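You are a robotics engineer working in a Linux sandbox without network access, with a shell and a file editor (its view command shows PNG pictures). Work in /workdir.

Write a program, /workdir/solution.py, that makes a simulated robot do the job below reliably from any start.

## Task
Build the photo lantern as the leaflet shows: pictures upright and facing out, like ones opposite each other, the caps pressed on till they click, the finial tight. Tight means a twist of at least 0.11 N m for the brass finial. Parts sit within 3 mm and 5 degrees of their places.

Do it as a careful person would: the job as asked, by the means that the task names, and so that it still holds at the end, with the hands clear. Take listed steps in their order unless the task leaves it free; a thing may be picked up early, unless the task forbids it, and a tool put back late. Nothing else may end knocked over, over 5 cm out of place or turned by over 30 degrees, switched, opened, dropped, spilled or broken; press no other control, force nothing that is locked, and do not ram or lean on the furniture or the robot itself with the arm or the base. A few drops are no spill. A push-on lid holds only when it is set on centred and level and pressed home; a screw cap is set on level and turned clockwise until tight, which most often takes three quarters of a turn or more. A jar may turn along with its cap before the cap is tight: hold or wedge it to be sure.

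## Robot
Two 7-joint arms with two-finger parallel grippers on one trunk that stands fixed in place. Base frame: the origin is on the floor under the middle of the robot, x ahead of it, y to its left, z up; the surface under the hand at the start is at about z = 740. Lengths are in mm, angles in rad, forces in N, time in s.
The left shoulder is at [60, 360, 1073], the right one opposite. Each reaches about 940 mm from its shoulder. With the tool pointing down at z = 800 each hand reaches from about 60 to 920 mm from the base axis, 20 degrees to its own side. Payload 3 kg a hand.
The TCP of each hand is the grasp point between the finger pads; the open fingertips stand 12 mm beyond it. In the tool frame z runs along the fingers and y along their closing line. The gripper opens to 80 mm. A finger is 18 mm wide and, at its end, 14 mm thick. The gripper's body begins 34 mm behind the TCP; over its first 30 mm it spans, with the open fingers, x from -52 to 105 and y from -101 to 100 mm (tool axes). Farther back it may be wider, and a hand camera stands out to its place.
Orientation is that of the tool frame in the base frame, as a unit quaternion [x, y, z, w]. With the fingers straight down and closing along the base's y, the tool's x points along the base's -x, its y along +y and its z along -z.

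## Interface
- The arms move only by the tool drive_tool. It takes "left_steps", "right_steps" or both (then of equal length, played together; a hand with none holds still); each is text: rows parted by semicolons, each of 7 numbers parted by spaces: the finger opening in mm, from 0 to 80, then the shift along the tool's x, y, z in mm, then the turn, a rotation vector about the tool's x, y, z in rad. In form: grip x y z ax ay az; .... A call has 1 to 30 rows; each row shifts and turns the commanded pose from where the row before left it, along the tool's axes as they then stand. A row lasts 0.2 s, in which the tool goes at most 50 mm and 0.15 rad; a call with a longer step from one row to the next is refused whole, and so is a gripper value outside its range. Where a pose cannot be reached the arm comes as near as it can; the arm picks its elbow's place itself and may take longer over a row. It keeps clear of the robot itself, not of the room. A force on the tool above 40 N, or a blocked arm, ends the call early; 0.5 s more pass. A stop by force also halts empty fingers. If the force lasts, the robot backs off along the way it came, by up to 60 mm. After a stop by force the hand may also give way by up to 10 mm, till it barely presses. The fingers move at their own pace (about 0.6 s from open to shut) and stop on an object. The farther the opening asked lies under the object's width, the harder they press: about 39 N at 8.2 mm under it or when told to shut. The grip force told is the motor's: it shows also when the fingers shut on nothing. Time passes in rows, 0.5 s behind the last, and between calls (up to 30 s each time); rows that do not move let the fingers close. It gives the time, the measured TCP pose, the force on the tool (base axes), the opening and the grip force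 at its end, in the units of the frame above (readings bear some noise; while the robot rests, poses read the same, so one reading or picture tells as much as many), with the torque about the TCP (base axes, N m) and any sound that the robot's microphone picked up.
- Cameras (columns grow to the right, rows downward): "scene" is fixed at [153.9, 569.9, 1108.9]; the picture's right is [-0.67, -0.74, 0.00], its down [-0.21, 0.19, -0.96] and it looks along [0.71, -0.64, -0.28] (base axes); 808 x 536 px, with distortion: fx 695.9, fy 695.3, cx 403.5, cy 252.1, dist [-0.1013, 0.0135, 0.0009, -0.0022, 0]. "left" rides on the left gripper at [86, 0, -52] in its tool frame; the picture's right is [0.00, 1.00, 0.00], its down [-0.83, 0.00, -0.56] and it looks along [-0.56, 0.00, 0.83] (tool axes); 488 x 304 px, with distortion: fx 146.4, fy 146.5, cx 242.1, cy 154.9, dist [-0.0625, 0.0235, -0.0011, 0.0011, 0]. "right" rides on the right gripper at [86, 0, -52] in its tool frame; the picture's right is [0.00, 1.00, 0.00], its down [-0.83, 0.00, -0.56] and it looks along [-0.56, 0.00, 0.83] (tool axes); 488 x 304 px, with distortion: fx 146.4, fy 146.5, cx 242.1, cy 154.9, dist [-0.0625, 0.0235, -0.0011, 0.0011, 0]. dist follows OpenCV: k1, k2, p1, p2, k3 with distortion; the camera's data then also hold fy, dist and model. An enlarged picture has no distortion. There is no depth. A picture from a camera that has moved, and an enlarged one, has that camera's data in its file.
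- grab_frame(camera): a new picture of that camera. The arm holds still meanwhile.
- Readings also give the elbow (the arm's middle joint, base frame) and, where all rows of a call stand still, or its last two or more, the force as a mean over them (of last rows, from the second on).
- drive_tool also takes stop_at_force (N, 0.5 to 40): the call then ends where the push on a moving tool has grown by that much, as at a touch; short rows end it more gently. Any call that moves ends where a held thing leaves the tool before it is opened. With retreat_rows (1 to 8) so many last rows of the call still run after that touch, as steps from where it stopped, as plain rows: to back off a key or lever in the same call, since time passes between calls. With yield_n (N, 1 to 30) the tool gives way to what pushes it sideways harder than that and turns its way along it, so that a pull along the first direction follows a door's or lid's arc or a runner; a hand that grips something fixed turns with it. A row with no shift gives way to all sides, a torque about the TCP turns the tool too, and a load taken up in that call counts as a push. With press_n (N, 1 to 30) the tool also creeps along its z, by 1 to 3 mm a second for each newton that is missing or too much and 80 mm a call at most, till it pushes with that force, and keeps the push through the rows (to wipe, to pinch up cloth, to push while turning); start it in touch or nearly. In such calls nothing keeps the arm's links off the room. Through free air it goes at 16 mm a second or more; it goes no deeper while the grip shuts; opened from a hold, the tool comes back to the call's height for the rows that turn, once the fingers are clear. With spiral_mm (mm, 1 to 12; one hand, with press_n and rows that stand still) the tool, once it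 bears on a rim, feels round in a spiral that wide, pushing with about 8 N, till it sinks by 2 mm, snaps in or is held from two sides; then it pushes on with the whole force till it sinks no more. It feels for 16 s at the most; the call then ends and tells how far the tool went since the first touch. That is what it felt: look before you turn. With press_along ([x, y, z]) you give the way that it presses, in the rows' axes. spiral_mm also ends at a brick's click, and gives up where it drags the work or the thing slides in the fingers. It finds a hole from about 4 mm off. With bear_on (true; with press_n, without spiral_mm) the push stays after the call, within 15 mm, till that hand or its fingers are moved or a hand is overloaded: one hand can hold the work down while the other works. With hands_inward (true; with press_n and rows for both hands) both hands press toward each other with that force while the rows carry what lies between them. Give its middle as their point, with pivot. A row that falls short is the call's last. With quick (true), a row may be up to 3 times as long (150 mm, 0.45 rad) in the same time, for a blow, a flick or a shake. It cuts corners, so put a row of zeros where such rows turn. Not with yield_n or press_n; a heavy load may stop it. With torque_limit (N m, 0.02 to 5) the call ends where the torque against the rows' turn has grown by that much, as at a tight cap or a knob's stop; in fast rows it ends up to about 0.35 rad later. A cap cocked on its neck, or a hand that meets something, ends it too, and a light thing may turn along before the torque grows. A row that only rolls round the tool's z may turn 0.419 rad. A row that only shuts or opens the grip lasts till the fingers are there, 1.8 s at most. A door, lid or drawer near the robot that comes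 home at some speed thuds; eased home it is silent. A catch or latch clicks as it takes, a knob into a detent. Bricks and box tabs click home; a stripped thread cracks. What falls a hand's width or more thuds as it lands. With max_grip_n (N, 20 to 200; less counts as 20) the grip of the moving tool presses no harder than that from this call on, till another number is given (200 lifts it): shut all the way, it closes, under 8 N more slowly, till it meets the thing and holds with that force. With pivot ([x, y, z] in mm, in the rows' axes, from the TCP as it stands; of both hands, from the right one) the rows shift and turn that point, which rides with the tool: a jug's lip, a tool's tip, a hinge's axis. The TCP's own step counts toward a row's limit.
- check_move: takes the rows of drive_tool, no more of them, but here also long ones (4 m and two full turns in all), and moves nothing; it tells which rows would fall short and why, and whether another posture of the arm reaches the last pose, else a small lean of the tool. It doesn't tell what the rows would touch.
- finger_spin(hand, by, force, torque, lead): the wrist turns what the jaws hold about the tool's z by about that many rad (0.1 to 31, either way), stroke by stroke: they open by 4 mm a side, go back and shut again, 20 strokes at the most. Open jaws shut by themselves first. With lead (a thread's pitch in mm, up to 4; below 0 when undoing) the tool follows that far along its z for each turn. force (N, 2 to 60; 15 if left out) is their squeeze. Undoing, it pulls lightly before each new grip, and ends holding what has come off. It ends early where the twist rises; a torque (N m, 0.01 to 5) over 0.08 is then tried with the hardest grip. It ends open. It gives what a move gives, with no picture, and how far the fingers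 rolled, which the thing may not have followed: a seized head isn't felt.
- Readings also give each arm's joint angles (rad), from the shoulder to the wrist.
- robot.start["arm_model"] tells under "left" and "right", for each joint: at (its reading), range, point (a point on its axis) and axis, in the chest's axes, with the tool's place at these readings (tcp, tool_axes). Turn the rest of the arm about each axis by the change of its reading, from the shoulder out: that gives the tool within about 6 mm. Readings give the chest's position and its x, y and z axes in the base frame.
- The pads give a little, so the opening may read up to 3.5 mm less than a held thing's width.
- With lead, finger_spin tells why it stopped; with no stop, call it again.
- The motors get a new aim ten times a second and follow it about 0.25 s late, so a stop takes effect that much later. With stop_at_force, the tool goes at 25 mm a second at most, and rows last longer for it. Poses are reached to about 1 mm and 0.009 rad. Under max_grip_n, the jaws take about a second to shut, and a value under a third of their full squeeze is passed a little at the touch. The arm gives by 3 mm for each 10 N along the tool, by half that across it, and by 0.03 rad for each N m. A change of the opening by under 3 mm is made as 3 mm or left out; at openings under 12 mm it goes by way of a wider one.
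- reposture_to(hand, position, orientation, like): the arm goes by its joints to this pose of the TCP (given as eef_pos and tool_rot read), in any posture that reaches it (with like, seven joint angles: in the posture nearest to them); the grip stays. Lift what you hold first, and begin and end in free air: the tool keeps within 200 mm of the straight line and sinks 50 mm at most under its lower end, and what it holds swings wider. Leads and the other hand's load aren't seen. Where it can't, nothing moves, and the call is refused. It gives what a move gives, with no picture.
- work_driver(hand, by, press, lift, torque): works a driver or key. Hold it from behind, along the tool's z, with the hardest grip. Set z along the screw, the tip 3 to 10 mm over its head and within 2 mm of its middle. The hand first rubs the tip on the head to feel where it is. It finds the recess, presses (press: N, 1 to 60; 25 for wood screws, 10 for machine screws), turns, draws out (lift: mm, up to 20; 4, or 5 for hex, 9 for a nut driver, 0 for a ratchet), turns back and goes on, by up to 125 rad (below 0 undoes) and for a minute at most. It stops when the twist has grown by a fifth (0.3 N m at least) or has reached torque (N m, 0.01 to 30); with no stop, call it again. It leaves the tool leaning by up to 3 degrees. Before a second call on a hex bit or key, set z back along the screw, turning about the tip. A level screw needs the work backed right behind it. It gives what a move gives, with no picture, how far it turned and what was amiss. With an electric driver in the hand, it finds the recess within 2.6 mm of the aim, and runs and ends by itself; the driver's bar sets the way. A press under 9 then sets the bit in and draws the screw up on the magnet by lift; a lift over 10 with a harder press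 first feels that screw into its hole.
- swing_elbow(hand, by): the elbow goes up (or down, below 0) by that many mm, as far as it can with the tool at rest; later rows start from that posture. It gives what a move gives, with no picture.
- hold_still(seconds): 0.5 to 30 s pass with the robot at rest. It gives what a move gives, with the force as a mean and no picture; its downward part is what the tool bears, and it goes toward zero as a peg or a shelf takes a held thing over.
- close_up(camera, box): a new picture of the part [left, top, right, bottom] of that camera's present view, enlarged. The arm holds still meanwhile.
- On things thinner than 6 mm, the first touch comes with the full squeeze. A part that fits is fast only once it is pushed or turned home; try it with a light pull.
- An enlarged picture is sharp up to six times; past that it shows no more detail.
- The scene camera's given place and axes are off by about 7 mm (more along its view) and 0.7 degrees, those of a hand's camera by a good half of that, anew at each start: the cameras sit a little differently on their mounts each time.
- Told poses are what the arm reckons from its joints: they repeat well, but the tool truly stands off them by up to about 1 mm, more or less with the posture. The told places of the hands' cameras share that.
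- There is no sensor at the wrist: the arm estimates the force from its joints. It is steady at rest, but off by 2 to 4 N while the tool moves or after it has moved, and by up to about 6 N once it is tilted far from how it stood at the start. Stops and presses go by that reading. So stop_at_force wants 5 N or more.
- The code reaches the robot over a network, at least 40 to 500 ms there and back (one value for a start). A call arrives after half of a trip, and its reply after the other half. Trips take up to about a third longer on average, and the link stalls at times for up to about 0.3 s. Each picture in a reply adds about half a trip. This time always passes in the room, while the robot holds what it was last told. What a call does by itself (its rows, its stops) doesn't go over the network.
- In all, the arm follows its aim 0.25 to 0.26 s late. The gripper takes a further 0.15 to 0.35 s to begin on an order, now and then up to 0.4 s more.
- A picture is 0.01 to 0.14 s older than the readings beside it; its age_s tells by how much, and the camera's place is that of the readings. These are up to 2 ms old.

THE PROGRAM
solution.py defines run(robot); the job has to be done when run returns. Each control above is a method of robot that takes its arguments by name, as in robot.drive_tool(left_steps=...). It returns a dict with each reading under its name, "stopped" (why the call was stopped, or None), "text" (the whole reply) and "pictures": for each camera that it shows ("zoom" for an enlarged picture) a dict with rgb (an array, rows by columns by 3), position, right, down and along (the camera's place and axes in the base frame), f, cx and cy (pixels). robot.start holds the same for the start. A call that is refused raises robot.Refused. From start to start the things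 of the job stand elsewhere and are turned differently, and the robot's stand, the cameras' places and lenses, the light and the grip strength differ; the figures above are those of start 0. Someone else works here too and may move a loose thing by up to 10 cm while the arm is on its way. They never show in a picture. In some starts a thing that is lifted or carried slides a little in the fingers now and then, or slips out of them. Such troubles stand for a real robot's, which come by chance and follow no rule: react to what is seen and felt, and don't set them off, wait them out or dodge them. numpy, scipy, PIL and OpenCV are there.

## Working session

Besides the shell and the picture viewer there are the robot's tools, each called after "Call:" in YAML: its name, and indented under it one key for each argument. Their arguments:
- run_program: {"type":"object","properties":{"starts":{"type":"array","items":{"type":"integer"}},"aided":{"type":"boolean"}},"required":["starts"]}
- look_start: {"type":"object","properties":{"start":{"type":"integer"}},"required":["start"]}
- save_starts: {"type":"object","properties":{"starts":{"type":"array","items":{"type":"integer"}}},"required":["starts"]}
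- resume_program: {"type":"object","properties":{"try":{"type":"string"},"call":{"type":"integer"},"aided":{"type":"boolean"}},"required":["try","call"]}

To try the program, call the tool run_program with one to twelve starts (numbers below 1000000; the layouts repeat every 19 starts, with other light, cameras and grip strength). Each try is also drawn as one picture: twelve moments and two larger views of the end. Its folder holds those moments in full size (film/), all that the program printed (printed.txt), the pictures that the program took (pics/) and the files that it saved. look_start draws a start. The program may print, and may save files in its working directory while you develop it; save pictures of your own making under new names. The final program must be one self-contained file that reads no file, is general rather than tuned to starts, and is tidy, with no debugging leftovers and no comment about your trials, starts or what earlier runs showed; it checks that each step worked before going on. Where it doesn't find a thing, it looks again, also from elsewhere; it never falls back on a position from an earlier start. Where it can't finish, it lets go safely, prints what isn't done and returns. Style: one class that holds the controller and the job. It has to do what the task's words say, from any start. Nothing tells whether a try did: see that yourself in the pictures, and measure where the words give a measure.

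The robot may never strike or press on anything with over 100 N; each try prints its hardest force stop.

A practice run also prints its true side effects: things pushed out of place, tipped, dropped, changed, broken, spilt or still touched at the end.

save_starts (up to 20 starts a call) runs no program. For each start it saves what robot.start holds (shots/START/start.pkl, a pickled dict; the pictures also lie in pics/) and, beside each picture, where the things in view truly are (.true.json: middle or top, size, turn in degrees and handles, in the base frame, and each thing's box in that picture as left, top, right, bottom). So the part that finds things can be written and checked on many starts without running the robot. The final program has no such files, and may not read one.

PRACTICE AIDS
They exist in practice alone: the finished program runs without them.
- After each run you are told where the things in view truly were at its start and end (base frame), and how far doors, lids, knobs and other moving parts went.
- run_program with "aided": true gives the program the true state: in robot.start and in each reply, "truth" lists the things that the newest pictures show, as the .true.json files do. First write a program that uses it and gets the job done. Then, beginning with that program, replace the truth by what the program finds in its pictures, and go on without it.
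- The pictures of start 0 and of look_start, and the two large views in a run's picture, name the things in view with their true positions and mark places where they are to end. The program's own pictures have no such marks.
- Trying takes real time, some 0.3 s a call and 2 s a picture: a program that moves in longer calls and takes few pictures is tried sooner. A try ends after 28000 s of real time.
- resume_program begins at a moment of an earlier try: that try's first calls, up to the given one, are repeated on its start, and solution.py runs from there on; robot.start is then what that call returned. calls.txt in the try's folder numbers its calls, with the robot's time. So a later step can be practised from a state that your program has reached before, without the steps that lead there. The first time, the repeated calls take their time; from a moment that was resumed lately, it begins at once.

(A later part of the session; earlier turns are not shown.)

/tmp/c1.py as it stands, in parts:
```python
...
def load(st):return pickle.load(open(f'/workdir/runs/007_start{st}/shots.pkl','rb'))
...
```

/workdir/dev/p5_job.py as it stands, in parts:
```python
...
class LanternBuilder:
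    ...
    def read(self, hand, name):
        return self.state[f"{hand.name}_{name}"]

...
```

```bash
cd /workdir/dev; sed -n 305,635p p5_job.py
```

```text
    def taken(self, thing, more):
        """Whether a thing's place is within another one, or behind the leaflet."""
        for other in self.lying_about() + more:
            at = place(inv(other.T), thing.T[:3, 3])
            size = np.abs(SKINS[other.kind][:, :2]).max(axis=0)
            if other.kind == "leaflet":
                if at[0] > -10 and abs(at[1]) < size[1] + 60:
                    return True
            elif other.kind in KIT and (np.abs(at[:2]) < size + 6).all():
                return True
        return False

    def find_base(self):
        """Look for the base where it was, then all over the bench; gives the plans that show it."""
        for attempt in range(3):
            plans = self.survey(attempt)
            views = [view for plan in plans for view in plan.views]
            places = [T for score, T in propose(plans, "base", 4) if score > KIT["base"].score or self.base]
            known = self.base and self.base.T
            if self.base:
                places = [known] + [T @ pose(turn=(0, 0, 90 * DEG * round(yaw_of(inv(T) @ known) / (90 * DEG))))
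                                    for T in places]
            base, fits = self.base or item("base", np.eye(4)), []
            self.things = [thing for thing in self.things if thing is base or thing.seat is not None
                           or thing.kind not in KIT or any(thing is hand.load for hand in self.hands)]
            for T in places:
                self.shift_thing(base, T)
                fits.append(self.locate(base, views, 8))
            T, support = max(fits, key=lambda fit: fit[1], default=(None, 0))
            if self.base:
                self.shift_thing(base, T if support > 0.5 else known)
            elif support > 0.5:
                base.T, self.base = T, base
                self.things.append(base)
            if support > 0.5:
                return plans
        raise Setback("the base is not to be seen")

    def find_leaflet(self, plans):
        places = [T for _, T in propose(plans, "leaflet", 6) if T[0, 3] > self.base.T[0, 3] + 50]
        if places and not self.all_of("leaflet"):
            self.things.append(item("leaflet", places[0] @ pose(turn=(0, LEAFLET_LEAN, 0))))

    def take_stock(self):
        """Find the base and every part that is still loose."""
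        plans = self.find_base()
        for attempt in (1, 2, None):
            for kind in ("frame", "roof", "tube", "light", "dog", "hills", "post", "finial", "cap"):
                if self.missing(kind):
                    self.find(kind, plans, self.missing(kind))
            if attempt is None or not any(self.missing(kind) for kind in STEPS):
                break
            plans = self.survey(attempt)
        for holder, kinds in (("rail", PANES), ("board", ("post",))):
            standing = self.loose(*kinds)
            if len(standing) == 4 or not self.all_of(holder):
                self.things = [thing for thing in self.things if thing.kind != holder]
                self.things += [item(holder, upright(*thing.T[:3, 3], yaw_of(thing.T))) for thing in standing]

    def all_of(self, *kinds):
        return [thing for thing in self.things if thing.kind in kinds]

    def loose(self, *kinds):
        return [thing for thing in self.lying_about() if thing.kind in kinds and thing.seat is None]

    def missing(self, kind):
        return KIT[kind].count - len(self.all_of(kind))

    # ------------------------------------------------------------ learning how the cameras sit

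    def calibrate_on_fingers(self, hand):
        sightings = []
        for opening in (40, 80):
            self.set_grip(hand, opening)
            self.call("hold_still", seconds=0.5)
            for side in (1, -1):
                view = self.snap(hand.name, place(self.tool(hand), (0, side * (opening / 2 + 5), 0)), 26)
                sightings.append(sighting(view, finger_marks(view.opening), view.tool, [("mount", view.told, -1)]))
        values = {"mount": np.zeros(6)}
        for s in sightings:
            s.view.T = s.view.told
        vote(sightings, values, "mount", {0: (12.8, 0.8), 1: (12.8, 0.8), 2: (19.5, 1.5)}, 22)
        refine(sightings, values, {"mount": MOUNT_SPREAD}, (2, 1.5, 1, 0.6))
        if self.judge(sightings, values) < 0.7:
            raise Setback(f"the {hand.name} camera does not show the fingers")
        self.mounts[hand.name] = values["mount"]
        return sightings

    def calibrate_on_base(self, hand, sightings):
        """Views of the base from four sides tell how the camera is turned on its mount."""
        self.park(self.other(hand))
        values, spreads = {"mount": self.mounts[hand.name].copy(), "base": np.zeros(6)}, {"mount": MOUNT_SPREAD}
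        spreads["base"] = np.array([3, 3, 3, 0, 0, 0.02])
        sightings, base = list(sightings), self.base.T
        for n, (x, y, yaw, tilt) in enumerate([(-100, 0, 0, 28), (-70, -20, 50, 10), (-40, 30, 0, 0), (-30, 70, -85, 5)]):
            at = base[:3, 3] + (x, y * hand.side, 225)
            self.travel(hand, self.drawn_in(hand, tool_pose(at, yaw * hand.side * DEG, tilt * DEG)))
            views = [self.snap_thing(hand.name, self.base, 4), self.snap(hand.name, base[:3, 3] + 64 * UP, 45)]
            T, support = self.locate(self.base, views, 6, 0.04)
            if support < 0.75 or gap(T, base)[0] > (4 if n else 9):
                raise Setback("the base has moved")
            base = self.base.T = T if n == 0 else base
            values[n], spreads[n] = np.zeros(6), POSE_SPREAD
            for view in views:
                view.T = view.told
                moves = [("base", base, 1), (n, pose(view.tool[:3, 3]), -1), ("mount", view.told, -1)]
                sightings.append(sighting(view, SHAPES["base"], base, moves, view.hands))
        refine(sightings, values, spreads, (3, 2, 1.5, 1, 0.8))
        self.judge(sightings[-2:], values)
        self.mounts[hand.name] = values["mount"]
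        self.base.T = base @ pose(values["base"][:3], values["base"][3:])
        self.table = self.base.T[2, 3]

    def calibrate_scene(self):
        views = [self.snap_thing("scene", self.base, 30)]
        values = {"mount": np.zeros(6)}
        sightings = [self.sight(view, self.base, [("mount", view.told, -1)]) for view in views]
        vote(sightings, values, "mount", {0: (32, 0.8), 1: (32, 0.8)}, 45)
        refine(sightings, values, {"mount": SCENE_SPREAD}, (4, 3, 2, 1.5, 1, 0.7))
        self.mounts["scene"] = values["mount"]
        self.scene_helps = self.judge(sightings, values) > 0.55

    def get_ready(self):
        """Calibrate what cameras still need it, then find the kit."""
        fresh = [hand for hand in self.hands if not hand.calibrated]
        for hand in fresh:
            self.travel(hand, tool_pose((620, 190 * hand.side, self.table + 290), tilt=12 * DEG))
        fingers = {hand.name: self.calibrate_on_fingers(hand) for hand in fresh}
        if fresh:
            self.find_leaflet(self.find_base())
        for hand in fresh[::-1]:
            self.calibrate_on_base(hand, fingers[hand.name])
            hand.calibrated = True
        self.take_stock()
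        if not self.scene_helps and not any(thing.seat is not None for thing in self.things):
            self.park(self.hands[0])
            self.calibrate_scene()

    # ------------------------------------------------------------ choosing a hand and a grip

    def clearance(self, T, opening, things):
        """How near the hand at T comes to these things, the table and the bench's ends."""
        corners = place(T, hand_corners(opening))
        room = min(corners[:, 2].min() - self.table + 2, WORK_Y[1] - np.abs(corners[:, 1]).max())
        back = inv(T)
        points = [place(back @ thing.T, SKINS[thing.kind]) for thing in things
                  if np.linalg.norm(thing.T[:3, 3] - T[:3, 3]) < (700 if thing.kind == "leaflet" else 330)]
        points = np.vstack(points + [np.zeros((0, 3))])
        near = (np.abs(points[:, 0] - 28) < 100) & (np.abs(points[:, 1]) < 122) & (points[:, 2] < 32)
        return min(room, box_distance(hand_boxes(opening), points[near]))

    def strain(self, hand, T, rise):
        """How awkward a tool pose is for the arm, with the way straight up from it; infinite out of reach."""
        stretch = max(self.stretch(hand, raised(T, h)) for h in (0, rise))
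        twist = abs(self.twist(hand, T)[1]) / DEG
        if stretch > FULL_STRETCH or twist > 152:
            return math.inf
        return (max(stretch - 685, 0) / 14) ** 2 + (max(twist - 90, 0) / 45) ** 2 + (stretch + twist) / 400

    def easiest(self, hand, thing, T, grip, rise, leans=(0,)):
        """The least awkward of the like ways to put the tool to a thing at T, as (effort, tool pose)."""
        kit, ways, best = KIT[thing.kind], [], (math.inf, None)
        things = [other for other in self.things
                  if other is not thing and not (thing is self.base and other.seat is not None)]
        for lean, k in itertools.product(leans, range(kit.folds)):
            tool = T @ pose(turn=(0, 0, 2 * math.pi * k / kit.folds)) @ grip @ pose(turn=(lean * DEG, 0, 0))
            ways.append((abs(lean) * 0.6 + self.strain(hand, tool, rise), tool))
        for cost, tool in sorted(ways, key=lambda way: way[0]):
            if cost >= best[0]:
                break
            room = self.clearance(tool, kit.width + kit.spare, things)
            cost += max(9 - room, 0) ** 2 / 16 if room > 1 else math.inf
            if cost < best[0]:
                best = (cost, tool)
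        return best

    def plan(self, things, goals, spots=None):
        """For each goal and thing, the best free hand and grip to take the thing and put it there."""
        kit = KIT[things[0].kind]
        spots = spots or kit.spots
        leans = range(-18, 19) if things[0].kind in PANES else (0,)
        plans = [[Record(cost=math.inf) for _ in things] for _ in goals]
        for tilt in sorted(range(-kit.tilt, kit.tilt + 1, 5), key=abs):
            dip = FINGER_TIP * (math.cos(tilt * DEG) - 1) + 9 * abs(math.sin(tilt * DEG))
            for hand, yaw, spot in itertools.product(self.hands, kit.yaws, spots):
                cost = (tilt / 20) ** 2 + (0.5 if spot != spots[0] else 0)
                grip = tool_pose((*spot, kit.height + dip), yaw * DEG, tilt * DEG)
                taking = functools.cache(lambda i: self.easiest(hand, things[i], things[i].T, grip, 30, leans))
                for goal, row in zip(goals, plans):
                    if hand.load or cost + 3 >= max(plan.cost for plan in row):
                        continue
                    effort, put = self.easiest(hand, things[0], goal, grip, kit.entry + 10)
                    for i, thing in enumerate(things):
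                        if cost + effort + 1.5 < row[i].cost and cost + effort + taking(i)[0] < row[i].cost:
                            row[i] = Record(cost=cost + effort + taking(i)[0], hand=hand, thing=thing, grip=grip,
                                            take=inv(thing.T) @ taking(i)[1], put=put)
        return plans

    def handle(self, thing, goal, spots=None):
        plan = self.plan([thing], [goal], spots)[0][0]
        if plan.cost == math.inf:
            raise Setback(f"no grip reaches the {thing.kind}")
        return plan

    def free_seats(self, kind):
        """The sets of seats that the loose things of a kind may still go to."""
        built = [thing for thing in self.things if thing.seat is not None]
        if kind not in PANES:
            return [[seat for seat in KIT[kind].seats
                     if not any(thing.kind == kind and gap(thing.seat, seat)[0] < 1 for thing in built)]]
        sets = []
        for pair in (SIDES[0::2], SIDES[1::2]):
            there = {i: thing.kind for thing in built if thing.kind in PANES
                     for i, seat in enumerate(pair) if gap(thing.seat, seat)[0] < 1}
            if set(there.values()) <= {kind} and len(there) == sum(thing.kind == kind for thing in built):
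                sets.append([seat for i, seat in enumerate(pair) if i not in there])
        return sets

    def share_out(self, kind, seats):
        """Plans that pair the loose things of a kind with these seats: as many as can be, at the least effort."""
        loose = self.loose(kind)
        if not loose:
            raise Setback(f"a {kind} is not to be seen")
        plans = self.plan(loose, [self.base.T @ seat for seat in seats])
        for seat, row in zip(seats, plans):
            for plan in row:
                plan.seat, plan.cost = seat, min(plan.cost, 1e3)
        return [plans[i][k] for i, k in zip(*linear_sum_assignment([[plan.cost for plan in row] for row in plans]))]

    def choose(self, kind):
        """The plan for the next thing of a kind: the far seats come first."""
        options = []
        for n, seats in enumerate(self.free_seats(kind)):
            plans = self.share_out(kind, seats)
            cost = sum(plan.cost for plan in plans) + 6 * n
            if kind == "dog" and len(seats) == 2 and self.loose("hills"):
                cost += sum(plan.cost for plan in self.share_out("hills", SIDES[1 - n::2]))
            options += [(cost, -(self.base.T @ plan.seat)[0, 3], plan) for plan in plans if plan.cost < 1e3]
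        if not options:
            raise Setback(f"no grip reaches the {kind}")
        return min(options, key=lambda option: option[:2])[2]

    # ------------------------------------------------------------ taking a part

    def follow(self, plan, views, reach):
        """Look at the thing that is to be taken; gives the tool pose that takes it."""
        thing = plan.thing
        views.append(self.snap_thing(plan.hand.name, thing, reach + 4))
        T, support = self.locate(thing, views, reach, 0.015 * reach)
        if support < 0.5:
            raise Setback(f"the {thing.kind} is not where it was")
        self.shift_thing(thing, T)
        return T @ plan.take

    def reach_for(self, plan):
        """Put the open fingers round a thing, looking at it on the way."""
        hand, thing, kit = plan.hand, plan.thing, KIT[plan.thing.kind]
        self.park(self.other(hand))
        hand.grip = min(80.0, kit.width + kit.spare)
        goal, views = thing.T @ plan.take, []
        if thing.kind in PANES:
            self.travel(hand, pose(-80 * thing.T[:3, 0]) @ goal)
            goal = self.follow(plan, views, 8)
        self.travel(hand, goal)
        goal = self.follow(plan, views, 4 if views else 8)
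        over = place(thing.T, SKINS[thing.kind])[:, 2].max() - goal[2, 3] + 22
        stopped = self.go(hand, [raised(goal, over)], 30)
        if not stopped:
            stopped = self.go(hand, [self.follow(plan, views, 3)], 30, stop_at_force=9)
        if stopped:
            raise Setback(f"the hand met something over the {thing.kind}")

    def grasp(self, plan):
        self.reach_for(plan)
        self.set_grip(plan.hand, 0)
        if not self.grips(plan.hand, plan.thing.kind):
            raise Setback(f"the fingers missed the {plan.thing.kind}")

    def take(self, plan):
        hand = plan.hand
        self.grasp(plan)
        hand.load, hand.hold, hand.plan, plan.origin = plan.thing, inv(plan.grip), plan, hand.aim
        if self.go(hand, [raised(hand.aim, 20)], 5):
            raise Setback(f"the {plan.thing.kind} does not come up")

    def let_go(self, hand, kind):
        hand.load = None
        self.set_grip(hand, KIT[kind].width + 10)
        self.go(hand, [raised(hand.aim, 30)], 15)

    # ------------------------------------------------------------ drawing near what is out of reach

    def way_in(self, movers, stretch, limit):
        """The free shift of some things along the bench that eases the reach most; None if none helps."""
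        def footprint(things):
            points = np.vstack([place(thing.T, SKINS[thing.kind]) for thing in things])
            return points[points[:, 2] < self.table + 30, :2]

        own = footprint(movers)
        others = KDTree(footprint([thing for thing in self.lying_about() if all(thing is not m for m in movers)]))
        room = min(6.0, others.query(own)[0].min() - 0.5)
        best = (max(stretch(np.zeros(3)) - EASY_STRETCH, 0) - 3, None)
        for heading in np.arange(120, 241, 15) * DEG:
            for distance in range(6, limit + 1, 4):
                shift = distance * np.array([math.cos(heading), math.sin(heading), 0])
                if others.query(own + shift[:2])[0].min() < room:
                    break
                cost = max(stretch(shift) - EASY_STRETCH + 8, 0) + 0.1 * distance + 0.4 * max(distance - 42, 0) - 8
                if cost < best[0]:
                    best = (cost, shift)
        return best[1]

    def drag(self, thing, shift, spots=None):
        plan = self.handle(thing, pose(shift) @ thing.T, spots)
        self.grasp(plan)
        self.go(plan.hand, [pose(shift) @ plan.hand.aim], 4, stop_at_force=25)
        self.let_go(plan.hand, thing.kind)

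    def draw_base_in(self):
        """Pull the base nearer by a rod if the upright tool could not get to the finial's seat."""
        def stretch(shift):
            T = pose(shift) @ self.base.T @ tool_pose((0, 0, NECK_TOP + 32))
            return min(self.stretch(hand, T) for hand in self.hands)

        built = [thing for thing in self.things if thing.seat is not None]
        if stretch(np.zeros(3)) > FULL_STRETCH - 4 and not any(thing.kind == "frame" for thing in built):
            shift = self.way_in([self.base] + built, stretch, 110)
            if shift is not None:
                self.drag(self.base, shift, [max(CORNERS, key=lambda at: self.base.T[:3, :2] @ at @ shift)])
                self.shift_thing(self.base, pose(shift) @ self.base.T)
```

Call:
run_program:
  starts: [0,1,5,15]

```text
start 0: the program ran to its end; ended at 898 s after 734 calls; force stops 0; side effects: none; picture: runs/023_start0/film.png
truly, at the start (base frame, mm): lantern base middle [760.0, 23.0, 804.0], turned -94.0 degrees; battery tea light middle [678.0, 147.0, 760.0], turned -170.0 degrees; diffuser tube middle [638.0, 288.0, 775.0], turned -160.0 degrees; top frame middle [718.0, -317.0, 752.0], turned -74.0 degrees; lantern roof middle [755.0, -146.0, 766.0], turned -112.0 degrees; corner post middle [868.0, -92.0, 798.0], turned -87.0 degrees; dog picture pane middle [747.0, 311.0, 791.0], turned -89.0 degrees; corner post middle [871.0, -148.0, 798.0], turned -87.0 degrees; hills picture pane middle [749.0, 199.0, 791.0], turned -89.0 degrees; corner post middle [873.0, -204.0, 798.0], turned -87.0 degrees; dog picture pane middle [839.0, 200.0, 791.0], turned -89.0 degrees; corner post middle [876.0, -260.0, 798.0], turned -87.0 degrees; hills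 picture pane middle [837.0, 312.0, 791.0], turned -89.0 degrees; push cap middle [650.0, 65.0, 747.0], turned 170.0 degrees; push cap middle [603.0, 85.0, 747.0], turned 170.0 degrees; push cap middle [641.0, -40.0, 747.0], turned 147.0 degrees
truly, at the end (base frame, mm): lantern base middle [760.0, 23.0, 804.0], turned -94.0 degrees; battery tea light middle [760.0, 23.0, 784.0], turned 115.0 degrees; diffuser tube middle [760.0, 23.0, 799.0], turned 166.0 degrees; top frame middle [760.0, 23.0, 855.0], turned -95.0 degrees; lantern roof middle [760.0, 23.0, 878.0], turned -94.0 degrees; corner post middle [808.0, 64.0, 805.0], turned -95.0 degrees; dog picture pane middle [805.0, 19.0, 807.0], turned 85.0 degrees; corner post middle [801.0, -26.0, 805.0], turned -4.0 degrees; hills picture pane middle [763.0, 68.0, 807.0], turned 175.0 degrees; corner post middle [718.0, 71.0, 805.0], turned -94.0 degrees; dog picture pane middle [715.0, 27.0, 807.0], turned -95.0 degrees; corner post middle [711.0, -19.0, 805.0], turned -6.0 degrees; hills picture pane middle [756.0, -23.0, 807.0], turned -4.0 degrees; push cap middle [808.0, 64.0, 867.0], turned -164.0 degrees; push cap middle [718.0, 71.0, 867.0], turned 131.0 degrees; push cap middle [801.0, -26.0, 867.0], turned 66.0 degrees
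Setback: the light is not where it was.
The lantern is built.

start 1: the program ran to its end; ended at 614 s after 579 calls; force stops 0; side effects: none; picture: runs/023_start1/film.png
truly, at the start (base frame, mm): lantern base middle [719.0, 31.0, 804.0], turned -91.0 degrees; battery tea light middle [605.0, 171.0, 760.0], turned -166.0 degrees; diffuser tube middle [651.0, 264.0, 775.0], turned -147.0 degrees; top frame middle [745.0, -329.0, 752.0], turned -99.0 degrees; lantern roof middle [724.0, -103.0, 766.0], turned -96.0 degrees; corner post middle [857.0, -4.0, 798.0], turned -80.0 degrees; dog picture pane middle [751.0, 344.0, 791.0], turned -88.0 degrees; corner post middle [866.0, -60.0, 798.0], turned -80.0 degrees; hills picture pane middle [755.0, 232.0, 791.0], turned -88.0 degrees; corner post middle [875.0, -115.0, 798.0], turned -80.0 degrees; dog picture pane middle [845.0, 236.0, 791.0], turned -88.0 degrees; corner post middle [884.0, -170.0, 798.0], turned -80.0 degrees; hills picture pane middle [841.0, 347.0, 791.0], turned -88.0 degrees; push cap middle [597.0, 77.0, 747.0], turned -161.0 degrees; push cap middle [597.0, 117.0, 747.0], turned 177.0 degrees; push cap middle [596.0, -10.0, 747.0], turned -177.0 degrees
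truly, at the end (base frame, mm): lantern base middle [719.0, 31.0, 804.0], turned -91.0 degrees; battery tea light middle [719.0, 31.0, 784.0], turned 164.0 degrees; diffuser tube middle [719.0, 31.0, 799.0], turned -178.0 degrees; top frame middle [745.0, -329.0, 752.0], turned -99.0 degrees; lantern roof middle [724.0, -103.0, 766.0], turned -96.0 degrees; corner post middle [764.0, 76.0, 805.0], turned -92.0 degrees; dog picture pane middle [764.0, 32.0, 807.0], turned 89.0 degrees; corner post middle [674.0, 78.0, 805.0], turned -91.0 degrees; hills picture pane middle [718.0, -14.0, 807.0], turned -1.0 degrees; corner post middle [763.0, -14.0, 805.0], turned 1.0 degrees; dog picture pane middle [673.0, 33.0, 807.0], turned -91.0 degrees; corner post middle [673.0, -13.0, 805.0], turned -1.0 degrees; hills picture pane middle [719.0, 77.0, 807.0], turned 179.0 degrees; push cap middle [597.0, 77.0, 747.0], turned -161.0 degrees; push cap middle [597.0, 117.0, 747.0], turned 177.0 degrees; push cap middle [596.0, -10.0, 747.0], turned -177.0 degrees
Setback: the post is not where it was.
Setback: stopped on the way: stopped in row 17 (right hand): the arm was blocked; the commanded pose is now the measured one.
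Setback: stopped on the way: stopped in row 10 (right hand): the arm was blocked (forearm on something outside); the commanded pose is now the measured one.
Setback: stopped on the way: stopped in row 10 (right hand): the arm was blocked (forearm on something outside); the commanded pose is now the measured one.
Setback: stopped on the way: stopped in row 10 (right hand): the arm was blocked; the commanded pose is now the measured one.
Setback: stopped on the way: stopped in row 10 (right hand): the arm was blocked (forearm on something outside); the commanded pose is now the measured one.
Setback: stopped on the way: stopped in row 12 (right hand): the arm was blocked; the commanded pose is now the measured one.
Setback: stopped on the way: stopped in row 12 (right hand): the arm was blocked; the commanded pose is now the measured one.
Not built in: 1 frame, 4 cap, 1 roof, 1 finial.

start 5: the program ran to its end; ended at 1094 s after 890 calls; force stops 1, the hardest at 44 N; side effects: none; picture: runs/023_start5/film.png
truly, at the start (base frame, mm): lantern base middle [730.0, 14.0, 804.0], turned -66.0 degrees; battery tea light middle [624.0, 144.0, 760.0], turned -164.0 degrees; diffuser tube middle [658.0, 301.0, 775.0], turned -177.0 degrees; top frame middle [630.0, -258.0, 752.0], turned -86.0 degrees; lantern roof middle [768.0, -151.0, 766.0], turned -109.0 degrees; corner post middle [877.0, -114.0, 798.0], turned -91.0 degrees; dog picture pane middle [761.0, 324.0, 791.0], turned -97.0 degrees; corner post middle [876.0, -170.0, 798.0], turned -91.0 degrees; hills picture pane middle [748.0, 213.0, 791.0], turned -97.0 degrees; corner post middle [876.0, -226.0, 798.0], turned -91.0 degrees; dog picture pane middle [837.0, 202.0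, 791.0], turned -97.0 degrees; corner post middle [875.0, -282.0, 798.0], turned -91.0 degrees; hills picture pane middle [851.0, 314.0, 791.0], turned -97.0 degrees; push cap middle [573.0, 28.0, 747.0], turned -179.0 degrees; push cap middle [582.0, 65.0, 747.0], turned -155.0 degrees; push cap middle [583.0, -8.0, 747.0], turned 160.0 degrees
truly, at the end (base frame, mm): lantern base middle [724.0, 17.0, 804.0], turned -65.0 degrees; battery tea light middle [723.0, 18.0, 784.0], turned -154.0 degrees; diffuser tube middle [724.0, 17.0, 799.0], turned 163.0 degrees; top frame middle [724.0, 16.0, 855.0], turned -65.0 degrees; lantern roof middle [724.0, 17.0, 878.0], turned -64.0 degrees; corner post middle [745.0, 77.0, 805.0], turned -66.0 degrees; dog picture pane middle [764.0, 36.0, 807.0], turned 115.0 degrees; corner post middle [701.0, -42.0, 805.0], turned -65.0 degrees; hills picture pane middle [742.0, -24.0, 807.0], turned 24.0 degrees; corner post middle [664.0, 39.0, 805.0], turned -64.0 degrees; dog picture pane middle [683.0, -2.0, 807.0], turned -65.0 degrees; corner post middle [783.0, -5.0, 805.0], turned -66.0 degrees; hills picture pane middle [704.0, 58.0, 807.0], turned -155.0 degrees; push cap middle [664.0, 39.0, 867.0], turned 160.0 degrees; push cap middle [746.0, 77.0, 867.0], turned -160.0 degrees; push cap middle [783.0, -5.0, 867.0], turned 126.0 degrees
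Setback: the base is not where it was.
Setback: the hand met something over the cap.
Setback: stopped on the way: stopped in row 13 (right hand): the arm was blocked; the commanded pose is now the measured one.
Setback: stopped on the way: stopped in row 7 (right hand): the arm was blocked; the commanded pose is now the measured one.
Setback: stopped on the way: stopped in row 8 (right hand): the arm was blocked; the commanded pose is now the measured one.
The lantern is built.

start 15: the program ran to its end; ended at 711 s after 725 calls; force stops 0; side effects: none; picture: runs/023_start15/film.png
truly, at the start (base frame, mm): lantern base middle [766.0, 2.0, 804.0], turned -86.0 degrees; battery tea light middle [707.0, 171.0, 760.0], turned -144.0 degrees; diffuser tube middle [682.0, 283.0, 775.0], turned 175.0 degrees; top frame middle [676.0, -261.0, 752.0], turned -112.0 degrees; lantern roof middle [740.0, -128.0, 766.0], turned -90.0 degrees; corner post middle [859.0, -155.0, 798.0], turned -99.0 degrees; dog picture pane middle [810.0, 263.0, 791.0], turned -97.0 degrees; corner post middle [851.0, -210.0, 798.0], turned -99.0 degrees; hills picture pane middle [797.0, 151.0, 791.0], turned -97.0 degrees; corner post middle [842.0, -266.0, 798.0], turned -99.0 degrees; dog picture pane middle [886.0, 141.0, 791.0], turned -97.0 degrees; corner post middle [834.0, -321.0, 798.0], turned -99.0 degrees; hills picture pane middle [900.0, 252.0, 791.0], turned -97.0 degrees; push cap middle [701.0, 107.0, 747.0], turned 145.0 degrees; push cap middle [651.0, 82.0, 747.0], turned 164.0 degrees; push cap middle [656.0, -5.0, 747.0], turned 153.0 degrees
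truly, at the end (base frame, mm): lantern base middle [766.0, 2.0, 804.0], turned -86.0 degrees; battery tea light middle [767.0, 2.0, 784.0], turned -95.0 degrees; diffuser tube middle [766.0, 2.0, 799.0], turned -136.0 degrees; top frame middle [676.0, -261.0, 752.0], turned -112.0 degrees; lantern roof middle [740.0, -128.0, 766.0], turned -90.0 degrees; corner post middle [808.0, 50.0, 805.0], turned -86.0 degrees; dog picture pane middle [812.0, 4.0, 807.0], turned 94.0 degrees; corner post middle [815.0, -39.0, 805.0], turned -87.0 degrees; hills picture pane middle [763.0, 47.0, 807.0], turned -176.0 degrees; corner post middle [718.0, 44.0, 805.0], turned 4.0 degrees; dog picture pane middle [722.0, -2.0, 807.0], turned -86.0 degrees; corner post middle [725.0, -46.0, 805.0], turned -87.0 degrees; hills picture pane middle [769.0, -43.0, 807.0], turned 5.0 degrees; push cap middle [701.0, 107.0, 747.0], turned 145.0 degrees; push cap middle [651.0, 82.0, 747.0], turned 164.0 degrees; push cap middle [656.0, -5.0, 747.0], turned 153.0 degrees
Setback: the hills is not where it was.
Setback: the hills is not where it was.
Setback: the hills does not sit in its seat.
Setback: a hills is not to be seen.
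Setback: a hills is not to be seen.
Setback: a hills is not to be seen.
Setback: a hills is not to be seen.
Setback: a hills is not to be seen.
Not built in: 1 hills, 1 frame, 4 cap, 1 roof, 1 finial.
```

```bash
cd /workdir/runs; grep -n -E "REPORT|PLAN|====" 023_start1/log.txt | cut -c1-200 | tail -32; echo; awk '/==== frame/{f=1} f' 023_start1/log.txt | grep -v "aim" | head -24 | cut -c1-330
```

```text
277:==== post call 266 real 308 cpu 32
278:PLAN post right cost 4.9 from [ 886.33 -171.56  751.8 ] seat [-45. -45.  20.] tilt 25 spot [ 0.    0.   88.73] yaw 1>89 stretch 687 580 lean -0 (0.0s)
328:==== dog call 315 real 373 cpu 37
329:PLAN dog left cost 7.0 from [749.53 344.36 747.8 ] seat [45. -0. 24.] tilt 10 spot [  0.   -18.    85.89] yaw 91>-91 stretch 604 669 lean -1 (3.0s)
374:==== dog call 354 real 433 cpu 42
375:PLAN dog left cost 5.8 from [843.31 235.59 747.81] seat [-45.   0.  24.] tilt 15 spot [ 0.   18.   86.44] yaw -88>-91 stretch 693 579 lean 1 (0.5s)
424:==== hills call 399 real 489 cpu 46
425:PLAN hills left cost 6.1 from [839.81 348.06 747.81] seat [ 0. 45. 24.] tilt -10 spot [  0.   -18.    85.89] yaw -89>-181 stretch 691 582 lean 1 (0.8s)
471:==== hills call 443 real 547 cpu 50
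472:PLAN hills left cost 5.5 from [755.46 232.31 747.78] seat [ -0. -45.  24.] tilt 10 spot [ 0.   18.   85.89] yaw -88>-1 stretch 602 623 lean 2 (0.3s)
513:==== frame call 480 real 599 cpu 53
514:PLAN frame right cost 4.2 from [ 744.42 -329.74  747.59] seat [  0.   0. 112.] tilt 0 spot [45.5  0.   6.5] yaw 81>89 stretch 564 640 lean 0 (0.1s)
519:REPORT Setback: stopped on the way: stopped in row 17 (right hand): the arm was blocked; the commanded pose is now the measured one. | call 482
530:==== frame call 496 real 617 cpu 57
531:PLAN frame right cost 4.2 from [ 744.39 -329.64  747.61] seat [  0.   0. 112.] tilt 0 spot [45.5  0.   6.5] yaw 81>89 stretch 564 640 lean -0 (0.1s)
536:REPORT Setback: stopped on the way: stopped in row 10 (right hand): the arm was blocked (forearm on something outside); the commanded pose is now the measured one. | call 498
547:==== frame call 512 real 633 cpu 60
548:PLAN frame right cost 4.2 from [ 744.44 -329.9   747.6 ] seat [  0.   0. 112.] tilt 0 spot [45.5  0.   6.5] yaw 81>89 stretch 564 640 lean -0 (0.1s)
553:REPORT Setback: stopped on the way: stopped in row 10 (right hand): the arm was blocked (forearm on something outside); the commanded pose is now the measured one. | call 514
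564:==== frame call 528 real 650 cpu 64
565:PLAN frame right cost 4.2 from [ 744.34 -329.85  747.61] seat [  0.   0. 112.] tilt 0 spot [45.5  0.   6.5] yaw 81>89 stretch 564 640 lean -0 (0.1s)
570:REPORT Setback: stopped on the way: stopped in row 10 (right hand): the arm was blocked; the commanded pose is now the measured one. | call 530
581:==== frame call 544 real 667 cpu 68
582:PLAN frame right cost 4.2 from [ 744.35 -329.95  747.61] seat [  0.   0. 112.] tilt 0 spot [45.5  0.   6.5] yaw 81>89 stretch 564 640 lean -0 (0.1s)
587:REPORT Setback: stopped on the way: stopped in row 10 (right hand): the arm was blocked (forearm on something outside); the commanded pose is now the measured one. | call 546
598:==== frame call 560 real 683 cpu 71
599:PLAN frame right cost 4.2 from [ 744.72 -330.11  747.62] seat [  0.   0. 112.] tilt 0 spot [45.5  0.   6.5] yaw 81>89 stretch 564 640 lean -0 (0.1s)
604:REPORT Setback: stopped on the way: stopped in row 12 (right hand): the arm was blocked; the commanded pose is now the measured one. | call 562
615:==== frame call 576 real 701 cpu 75
616:PLAN frame right cost 4.2 from [ 744.54 -329.89  747.64] seat [  0.   0. 112.] tilt 0 spot [45.5  0.   6.5] yaw 81>89 stretch 564 640 lean -0 (0.1s)
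621:REPORT Setback: stopped on the way: stopped in row 12 (right hand): the arm was blocked; the commanded pose is now the measured one. | call 578
624:REPORT Not built in: 1 frame, 4 cap, 1 roof, 1 finial. | call 579

==== frame call 480 real 599 cpu 53
PLAN frame right cost 4.2 from [ 744.42 -329.74  747.59] seat [  0.   0. 112.] tilt 0 spot [45.5  0.   6.5] yaw 81>89 stretch 564 640 lean 0 (0.1s)
#481 t506.3 l travel<park<reach_for n16  p[469.5,329.0,1239.2] F[-0.3,-0.5,1.2] Mz0.02 w12.4/0.0 q2.10,-0.14  
#482 t510.3 r travel<reach_for<grasp n22  p[647.6,-323.7,949.1] F[-1.0,-0.4,1.8] Mz-0.01 w38.9/0.1 q2.03,-0.78 stopped in row 17 (right hand): the arm was blocked; the commanded pose is now the measure {'the right forearm leant on something, up to 18 N': '', 'stops so far': 1}
    TEXT the right forearm leant on something, up to 18 N | stops so far: 1 | stopped in row 17 (right hand): the arm was blocked; the commanded pose is now the measured one
REPORT Setback: stopped on the way: stopped in row 17 (right hand): the arm was blocked; the commanded pose is now the measured one. | call 482
#483 t512.8 l travel<survey<find_base n9  p[620.4,189.5,1030.2] F[-0.4,0.9,-0.5] Mz0.09 w80.0/0.0 q2.15,0.45  {'the right forearm leant on something, up to 6 N': '', 'stops so far': 1}
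#490 t517.3 r travel<survey<find_base n11  p[620.1,-190.8,1030.1] F[0.3,-1.0,1.9] Mz0.0 w79.8/0.0 q2.16,0.44  {'stops so far': 1}
  base? 0.82 [718.37  31.42]
  base? 0.41 [783.54 246.1 ]
  base? 0.26 [784.84 323.89]
  base? 0.17 [1030.34  -36.74]
  base? 0.15 [ 732.39 -324.38]
STOCK base(718,31,739,-1|0.00) leaflet(984,90,740,-4|0.00) tube(719,31,764,-76|1.48) light(719,32,764,-91|1.48) dog(764,31,764,179|1.83) dog(673,32,764,-1|1.75) hills(719,77,764,-91|1.91) hills(717,-14,764,89|1.87) post(674,77,759,-1|2.19) post(673,-12,759,89|2.14) post(764,76,759,179|2.13) post(763,-14,759,89|2.12) frame(744,-3
==== frame call 496 real 617 cpu 57
PLAN frame right cost 4.2 from [ 744.39 -329.64  747.61] seat [  0.   0. 112.] tilt 0 spot [45.5  0.   6.5] yaw 81>89 stretch 564 640 lean -0 (0.1s)
#497 t524.7 l travel<park<reach_for n9  p[470.1,329.2,1240.0] F[-0.7,0.1,0.6] Mz0.01 w80.0/0.0 q2.10,-0.16  {'stops so far': 1}
#498 t527.1 r travel<reach_for<grasp n13  p[675.4,-282.7,938.6] F[0.6,-1.4,0.2] Mz-0.04 w38.9/0.1 q1.95,-0.62 stopped in row 10 (right hand): the arm was blocked (forearm on something outside); the co {'the right forearm leant on something, up to 19 N': '', 'stops so far': 2}
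    TEXT the right forearm leant on something, up to 19 N | stops so far: 2 | stopped in row 10 (right hand): the arm was blocked (forearm on something outside); the commanded pose is now the measured one
REPORT Setback: stopped on the way: stopped in row 10 (right hand): the arm was blocked (forearm on something outside); the commanded pose is now the measured one. | call 498
#499 t529.6 l travel<survey<find_base n9  p[619.3,189.2,1029.7] F[-1.0,-0.5,-0.2] Mz0.05 w80.0/0.1 q2.16,0.46  {'the right forearm leant on something, up to 20 N': '', 'stops so far': 2}
#506 t534.0 r travel<survey<find_base n10  p[620.0,-191.9,1029.3] F[0.5,-0.5,0.3] Mz-0.13 w79.6/0.1 q2.16,0.44  {'the right forearm leant on something, up to 15 N': '', 'stops so far': 2}
  base? 0.82 [718.28  31.19]
  base? 0.43 [787.46 245.98]
```

View /workdir/runs/023_start1/film.png

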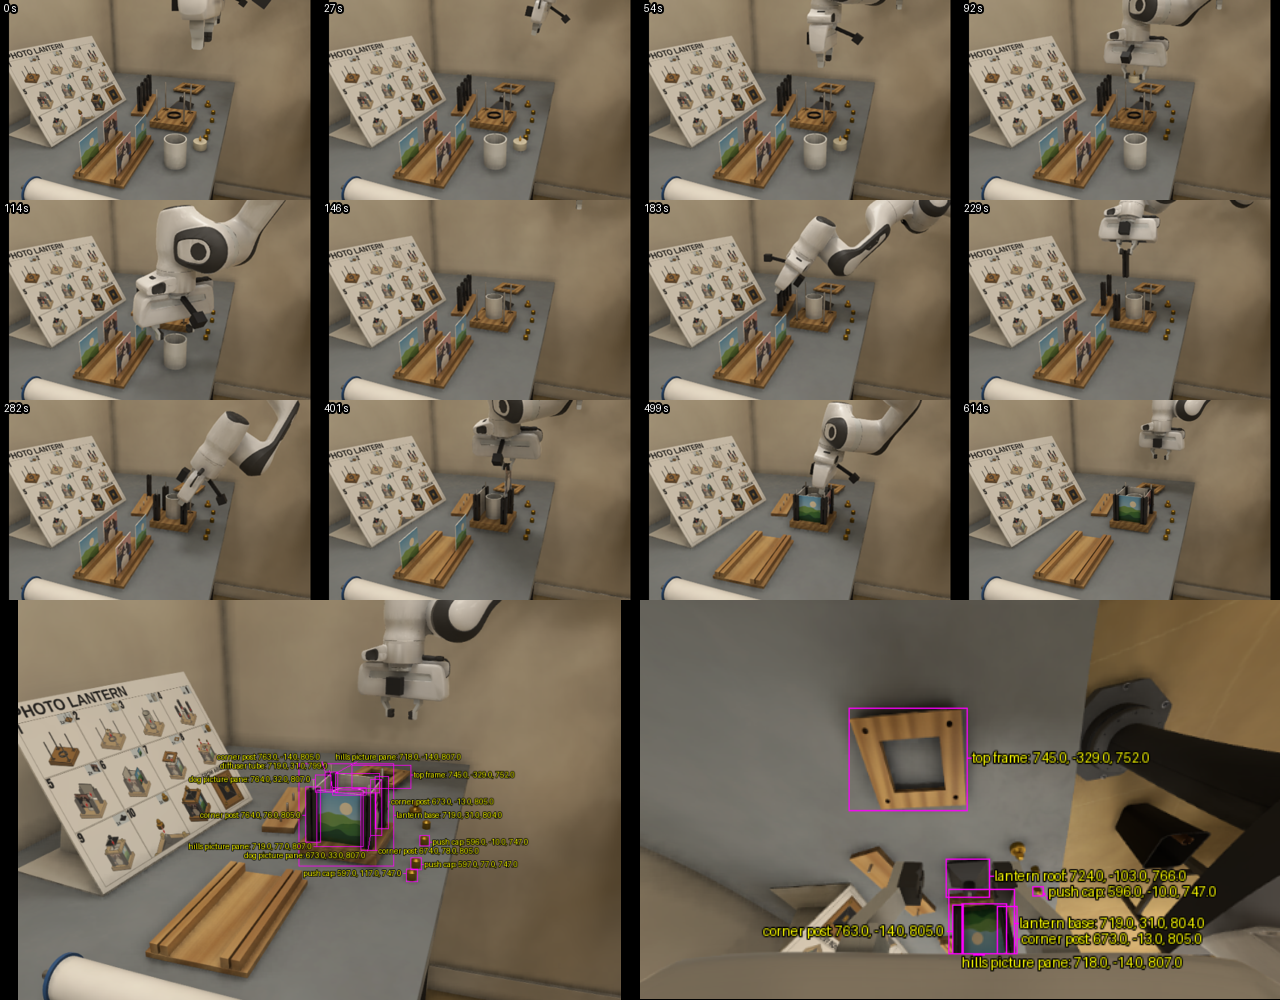

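```bash
cd /workdir/dev; cat > /tmp/elb.py <<'E'
import pickle,glob,sys
run=sys.argv[1];a,b=int(sys.argv[2]),int(sys.argv[3]);h=sys.argv[4] if len(sys.argv)>4 else 'right'
f=open(open(glob.glob(f'/workdir/runs/{run}*/rec.txt')[0]).read(),'rb');st=pickle.load(f)
while True:
    try:n,nm,k,r=pickle.load(f)
    except EOFError:break
    if a<=n<=b and (h+'_steps' in k or k.get('hand')==h) and (k.get(h+'_steps','').count(';')>6 or nm!='drive_tool'):print(n,r[h+'_eef_pos'],'E',r[h+'_elbow'],r[h+'_joint angles'],(r['stopped'] or '')[:60])
E
python3 /tmp/elb.py 023_start1 0 520 | grep -v "as was" | awk 'NR%2==0 || /blocked/' | head -50; python3 - <<'E'
import pickle,glob
st=pickle.load(open(open('/workdir/runs/023_start1/rec.txt').read(),'rb'))
print(st['arm_model']['right'])
E
cat kin.py
```

```text
37 [648.0, 51.3, 964.3] E [264.1, -211.9, 1281.0] [0.609, 0.625, 0.052, 1.447, -0.237, 1.075, 1.634] 
43 [688.1, -39.0, 964.0] E [299.9, -308.2, 1288.2] [0.047, 0.62, 0.51, 1.557, -0.258, 0.993, -0.878] 
66 [620.0, -190.0, 1030.5] E [162.0, -340.0, 1382.7] [-0.241, 0.075, 0.552, 2.157, -0.154, 0.726, 0.415] 
145 [857.8, -4.3, 900.6] E [371.0, -281.7, 1136.1] [0.101, 1.161, 0.585, 0.997, -1.051, 0.621, -2.37] 
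162 [857.1, -5.4, 900.8] E [369.8, -282.0, 1138.1] [0.108, 1.15, 0.564, 1.007, -1.03, 0.611, -2.372] 
184 [763.3, 75.4, 854.4] E [347.9, -238.1, 1166.1] [0.286, 1.047, 0.445, 1.216, -1.213, 0.668, -1.796] 
204 [762.3, -14.8, 974.7] E [356.9, -348.0, 1208.1] [-0.173, 0.97, 0.874, 1.246, -0.34, 0.988, -1.026] 
232 [866.3, -59.2, 900.9] E [360.1, -269.0, 1166.2] [0.248, 1.03, 0.18, 1.089, -0.421, 0.541, 0.422] 
254 [674.7, 77.2, 855.4] E [279.9, -187.9, 1242.9] [0.684, 0.768, -0.065, 1.614, -0.705, 0.429, 1.271] 
274 [672.1, -13.1, 974.4] E [316.8, -384.9, 1273.2] [-0.365, 0.747, 0.972, 1.723, -0.283, 0.764, -0.965] 
316 [469.0, -329.9, 1119.6] E [0.9, -229.9, 1367.0] [-0.761, -0.62, 0.707, 2.391, 0.405, 1.269, -0.281] 
482 [647.6, -323.7, 949.1] E [229.0, -431.2, 1342.9] [-0.74, 0.396, 0.846, 2.032, -0.384, 0.883, -0.782] stopped in row 17 (right hand): the arm was blocked; the com
490 [620.1, -190.8, 1030.1] E [163.9, -348.9, 1382.0] [-0.518, 0.094, 0.833, 2.159, -0.197, 0.724, 0.44] 
498 [675.4, -282.7, 938.6] E [255.8, -432.9, 1324.0] [-0.649, 0.497, 0.824, 1.95, -0.414, 0.841, -0.616] stopped in row 10 (right hand): the arm was blocked (forearm
506 [620.0, -191.9, 1029.3] E [165.1, -349.0, 1381.9] [-0.496, 0.094, 0.81, 2.157, -0.202, 0.731, 0.443] 
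514 [678.3, -286.6, 934.6] E [259.1, -433.0, 1321.1] [-0.632, 0.506, 0.801, 1.939, -0.419, 0.843, -0.648] stopped in row 10 (right hand): the arm was blocked (forearm
{'at': [0.20979, 0.12078, 0.0843, 1.93156, -0.01204, 1.09048, 0.29897], 'range': [[-2.86234, 2.86234], [-1.72788, 1.72788], [-2.86234, 2.86234], [0.10472, 3.03687], [-2.86234, 2.86234], [-0.57596, 3.12414], [-3.64774, 2.07694]], 'point': [[60.0, -360.0, 0.0], [60.0, -360.0, 0.0], [97.3, -352.1, 313.7], [175.6, -328.3, 303.8], [537.7, -217.7, 199.2], [537.7, -217.7, 199.2], [621.7, -191.8, 92.2]], 'axis': [[0.0, 0.0, 1.0], [-0.2083, 0.9781, 0.0], [0.1179, 0.0251, 0.9927], [-0.2894, 0.9572, 0.0102], [0.8472, 0.261, -0.4627], [-0.2947, 0.9556, -0.0006], [-0.0006, -0.0008, -1.0]], 'slides': [False, False, False, False, False, False, False], 'tcp': [621.7, -191.9, -7.8], 'tool_axes': [[-1.0, -0.0002, 0.0006], [-0.0002, 1.0, -0.0008], [-0.0006, -0.0008, -1.0]]}
import numpy as np, pickle
from scipy.spatial.transform import Rotation as Ro
class Kin:
    def __init__(s,m,chest=(0,0,1073)):
        s.q0=np.array(m['at']);s.rng=np.array(m['range']);s.P=np.array(m['point'])+chest
        s.A=np.array(m['axis']);s.A/=np.linalg.norm(s.A,axis=1)[:,None]
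        s.t=np.array(m['tcp'])+chest;s.R=Ro.from_matrix(np.array(m['tool_axes']).T).as_matrix()
    def fk(s,q):
        R=np.eye(3);t=np.zeros(3);ax=[];pt=[]
        for i in range(7):
            a=R@s.A[i];p=R@s.P[i]+t;ax.append(a);pt.append(p)
            Q=Ro.from_rotvec(a*(q[i]-s.q0[i])).as_matrix()
            R=Q@R;t=Q@(t-p)+p
        return R@s.t+t,R@s.R,np.array(ax),np.array(pt)
    def ik(s,p,R,q):
        q=np.array(q,float)
        for it in range(150):
            t,Rr,ax,pt=s.fk(q)
            e=np.r_[p-t,300*Ro.from_matrix(R@Rr.T).as_rotvec()]
            if np.linalg.norm(e)<0.2:break
            J=np.vstack([np.cross(ax,t-pt).T,300*ax.T])
            dq=J.T@np.linalg.solve(J@J.T+100*np.eye(6),e)
            dq*=min(1,0.25/abs(dq).max())
            q=np.clip(q+dq,s.rng[:,0],s.rng[:,1])
        return q,np.linalg.norm(e)
def ori(yaw,tilt):
    # yaw deg about z from default; tilt>0: fingers point away from the camera side
    return Ro.from_euler('z',yaw,degrees=True).as_matrix()@np.diag([-1.,1,-1])@Ro.from_euler('y',-tilt,degrees=True).as_matrix()
if __name__=='__main__':
    d=pickle.load(open('/workdir/shots/0/start.pkl','rb'))
    k=Kin(d['arm_model']['right'])
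    print(ori(0,20)[:,2])
    for name,p in [('post far',(906,-63,835)),('post',(868,-92,835)),('post',(857,-4,835)),('post up',(906,-63,900)),('rod',(817,-43,950)),('rod',(817,-43,840)),('base',(766,2,770)),('base',(766,45,940)),('rodL',(811,53,950)),('rodLn',(715,50,950))]:
        out=[]
        for tilt in range(0,61,5):
            q,e=k.ik(np.array(p,float),ori(0,tilt),k.q0)
            out.append(f'{q[3]:.2f}' if e<1 else f'-{e:.0f}-')
        print(name,p,' '.join(out))
```

```bash
cd /workdir/runs; grep -n -E "REPORT|leant" 023_start5/log.txt | cut -c1-260 | head -20; python3 /tmp/elb.py 023_start5 600 900 | grep -B2 -A1 blocked | cut -c1-200; grep -c leant 023_start0/log.txt 023_start15/log.txt
```

```text
346:REPORT Setback: the base is not where it was. | call 338
628:REPORT Setback: the hand met something over the cap. | call 588
784:#729 t768.5 r travel<park<reach_for n14  p[491.0,-299.1,1098.2] F[0.6,0.1,-2.2] Mz0.05 w0.0/29.2 q2.40,0.27 stopped in row 13 (right hand): the arm was blocked; the commanded pose is now the measure {'the right forearm leant on something, up to 33 N': '', 
785:    TEXT the right forearm leant on something, up to 33 N | stops so far: 2, the hardest at 44 N | stopped in row 13 (right hand): the arm was blocked; the commanded pose is now the measured one
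786:REPORT Setback: stopped on the way: stopped in row 13 (right hand): the arm was blocked; the commanded pose is now the measured one. | call 729
801:#746 t785.2 r travel<park<reach_for n8  p[488.9,-311.9,1107.1] F[1.4,0.5,0.3] Mz0.01 w80.1/0.0 q2.40,0.27 stopped in row 7 (right hand): the arm was blocked; the commanded pose is now the measured {'the right forearm leant on something, up to 29 N': '', 's
802:    TEXT the right forearm leant on something, up to 29 N | stops so far: 3, the hardest at 44 N | stopped in row 7 (right hand): the arm was blocked; the commanded pose is now the measured one
803:REPORT Setback: stopped on the way: stopped in row 7 (right hand): the arm was blocked; the commanded pose is now the measured one. | call 746
816:#761 t798.0 r travel<park<reach_for n8  p[473.9,-326.5,1116.6] F[-0.4,0.1,-0.2] Mz-0.1 w80.1/0.2 q2.41,0.23 stopped in row 8 (right hand): the arm was blocked; the commanded pose is now the measured {'the right forearm leant on something, up to 19 N': '', 
817:    TEXT the right forearm leant on something, up to 19 N | stops so far: 4, the hardest at 44 N | stopped in row 8 (right hand): the arm was blocked; the commanded pose is now the measured one
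818:REPORT Setback: stopped on the way: stopped in row 8 (right hand): the arm was blocked; the commanded pose is now the measured one. | call 761
963:REPORT The lantern is built. | call 890
726 [697.7, -44.2, 888.1] E [260.8, -216.0, 1286.1] [0.7, 0.611, -0.246, 1.829, 0.304, 0.382, -0.173] stopped in row 8 (right hand): the force on the tool changed
727 [697.8, -44.3, 886.7] E [263.2, -216.0, 1285.1] [0.695, 0.614, -0.237, 1.834, 0.307, 0.361, -0.176] 
729 [491.0, -299.1, 1098.2] E [31.0, -428.0, 1391.0] [0.646, -0.428, -0.459, 2.403, -0.215, 1.1, 0.272] stopped in row 13 (right hand): the arm was blocked; the com
746 [488.9, -311.9, 1107.1] E [22.0, -423.0, 1391.0] [0.567, -0.442, -0.408, 2.4, -0.195, 1.119, 0.272] stopped in row 7 (right hand): the arm was blocked; the comm
761 [473.9, -326.5, 1116.6] E [5.1, -421.1, 1389.0] [0.478, -0.48, -0.353, 2.41, -0.171, 1.173, 0.225] stopped in row 8 (right hand): the arm was blocked; the comm
769 [620.1, -189.6, 1030.1] E [157.0, -324.1, 1383.0] [0.572, 0.068, -0.269, 2.155, -0.066, 0.724, 0.354] 
023_start0/log.txt:0
023_start15/log.txt:0
```

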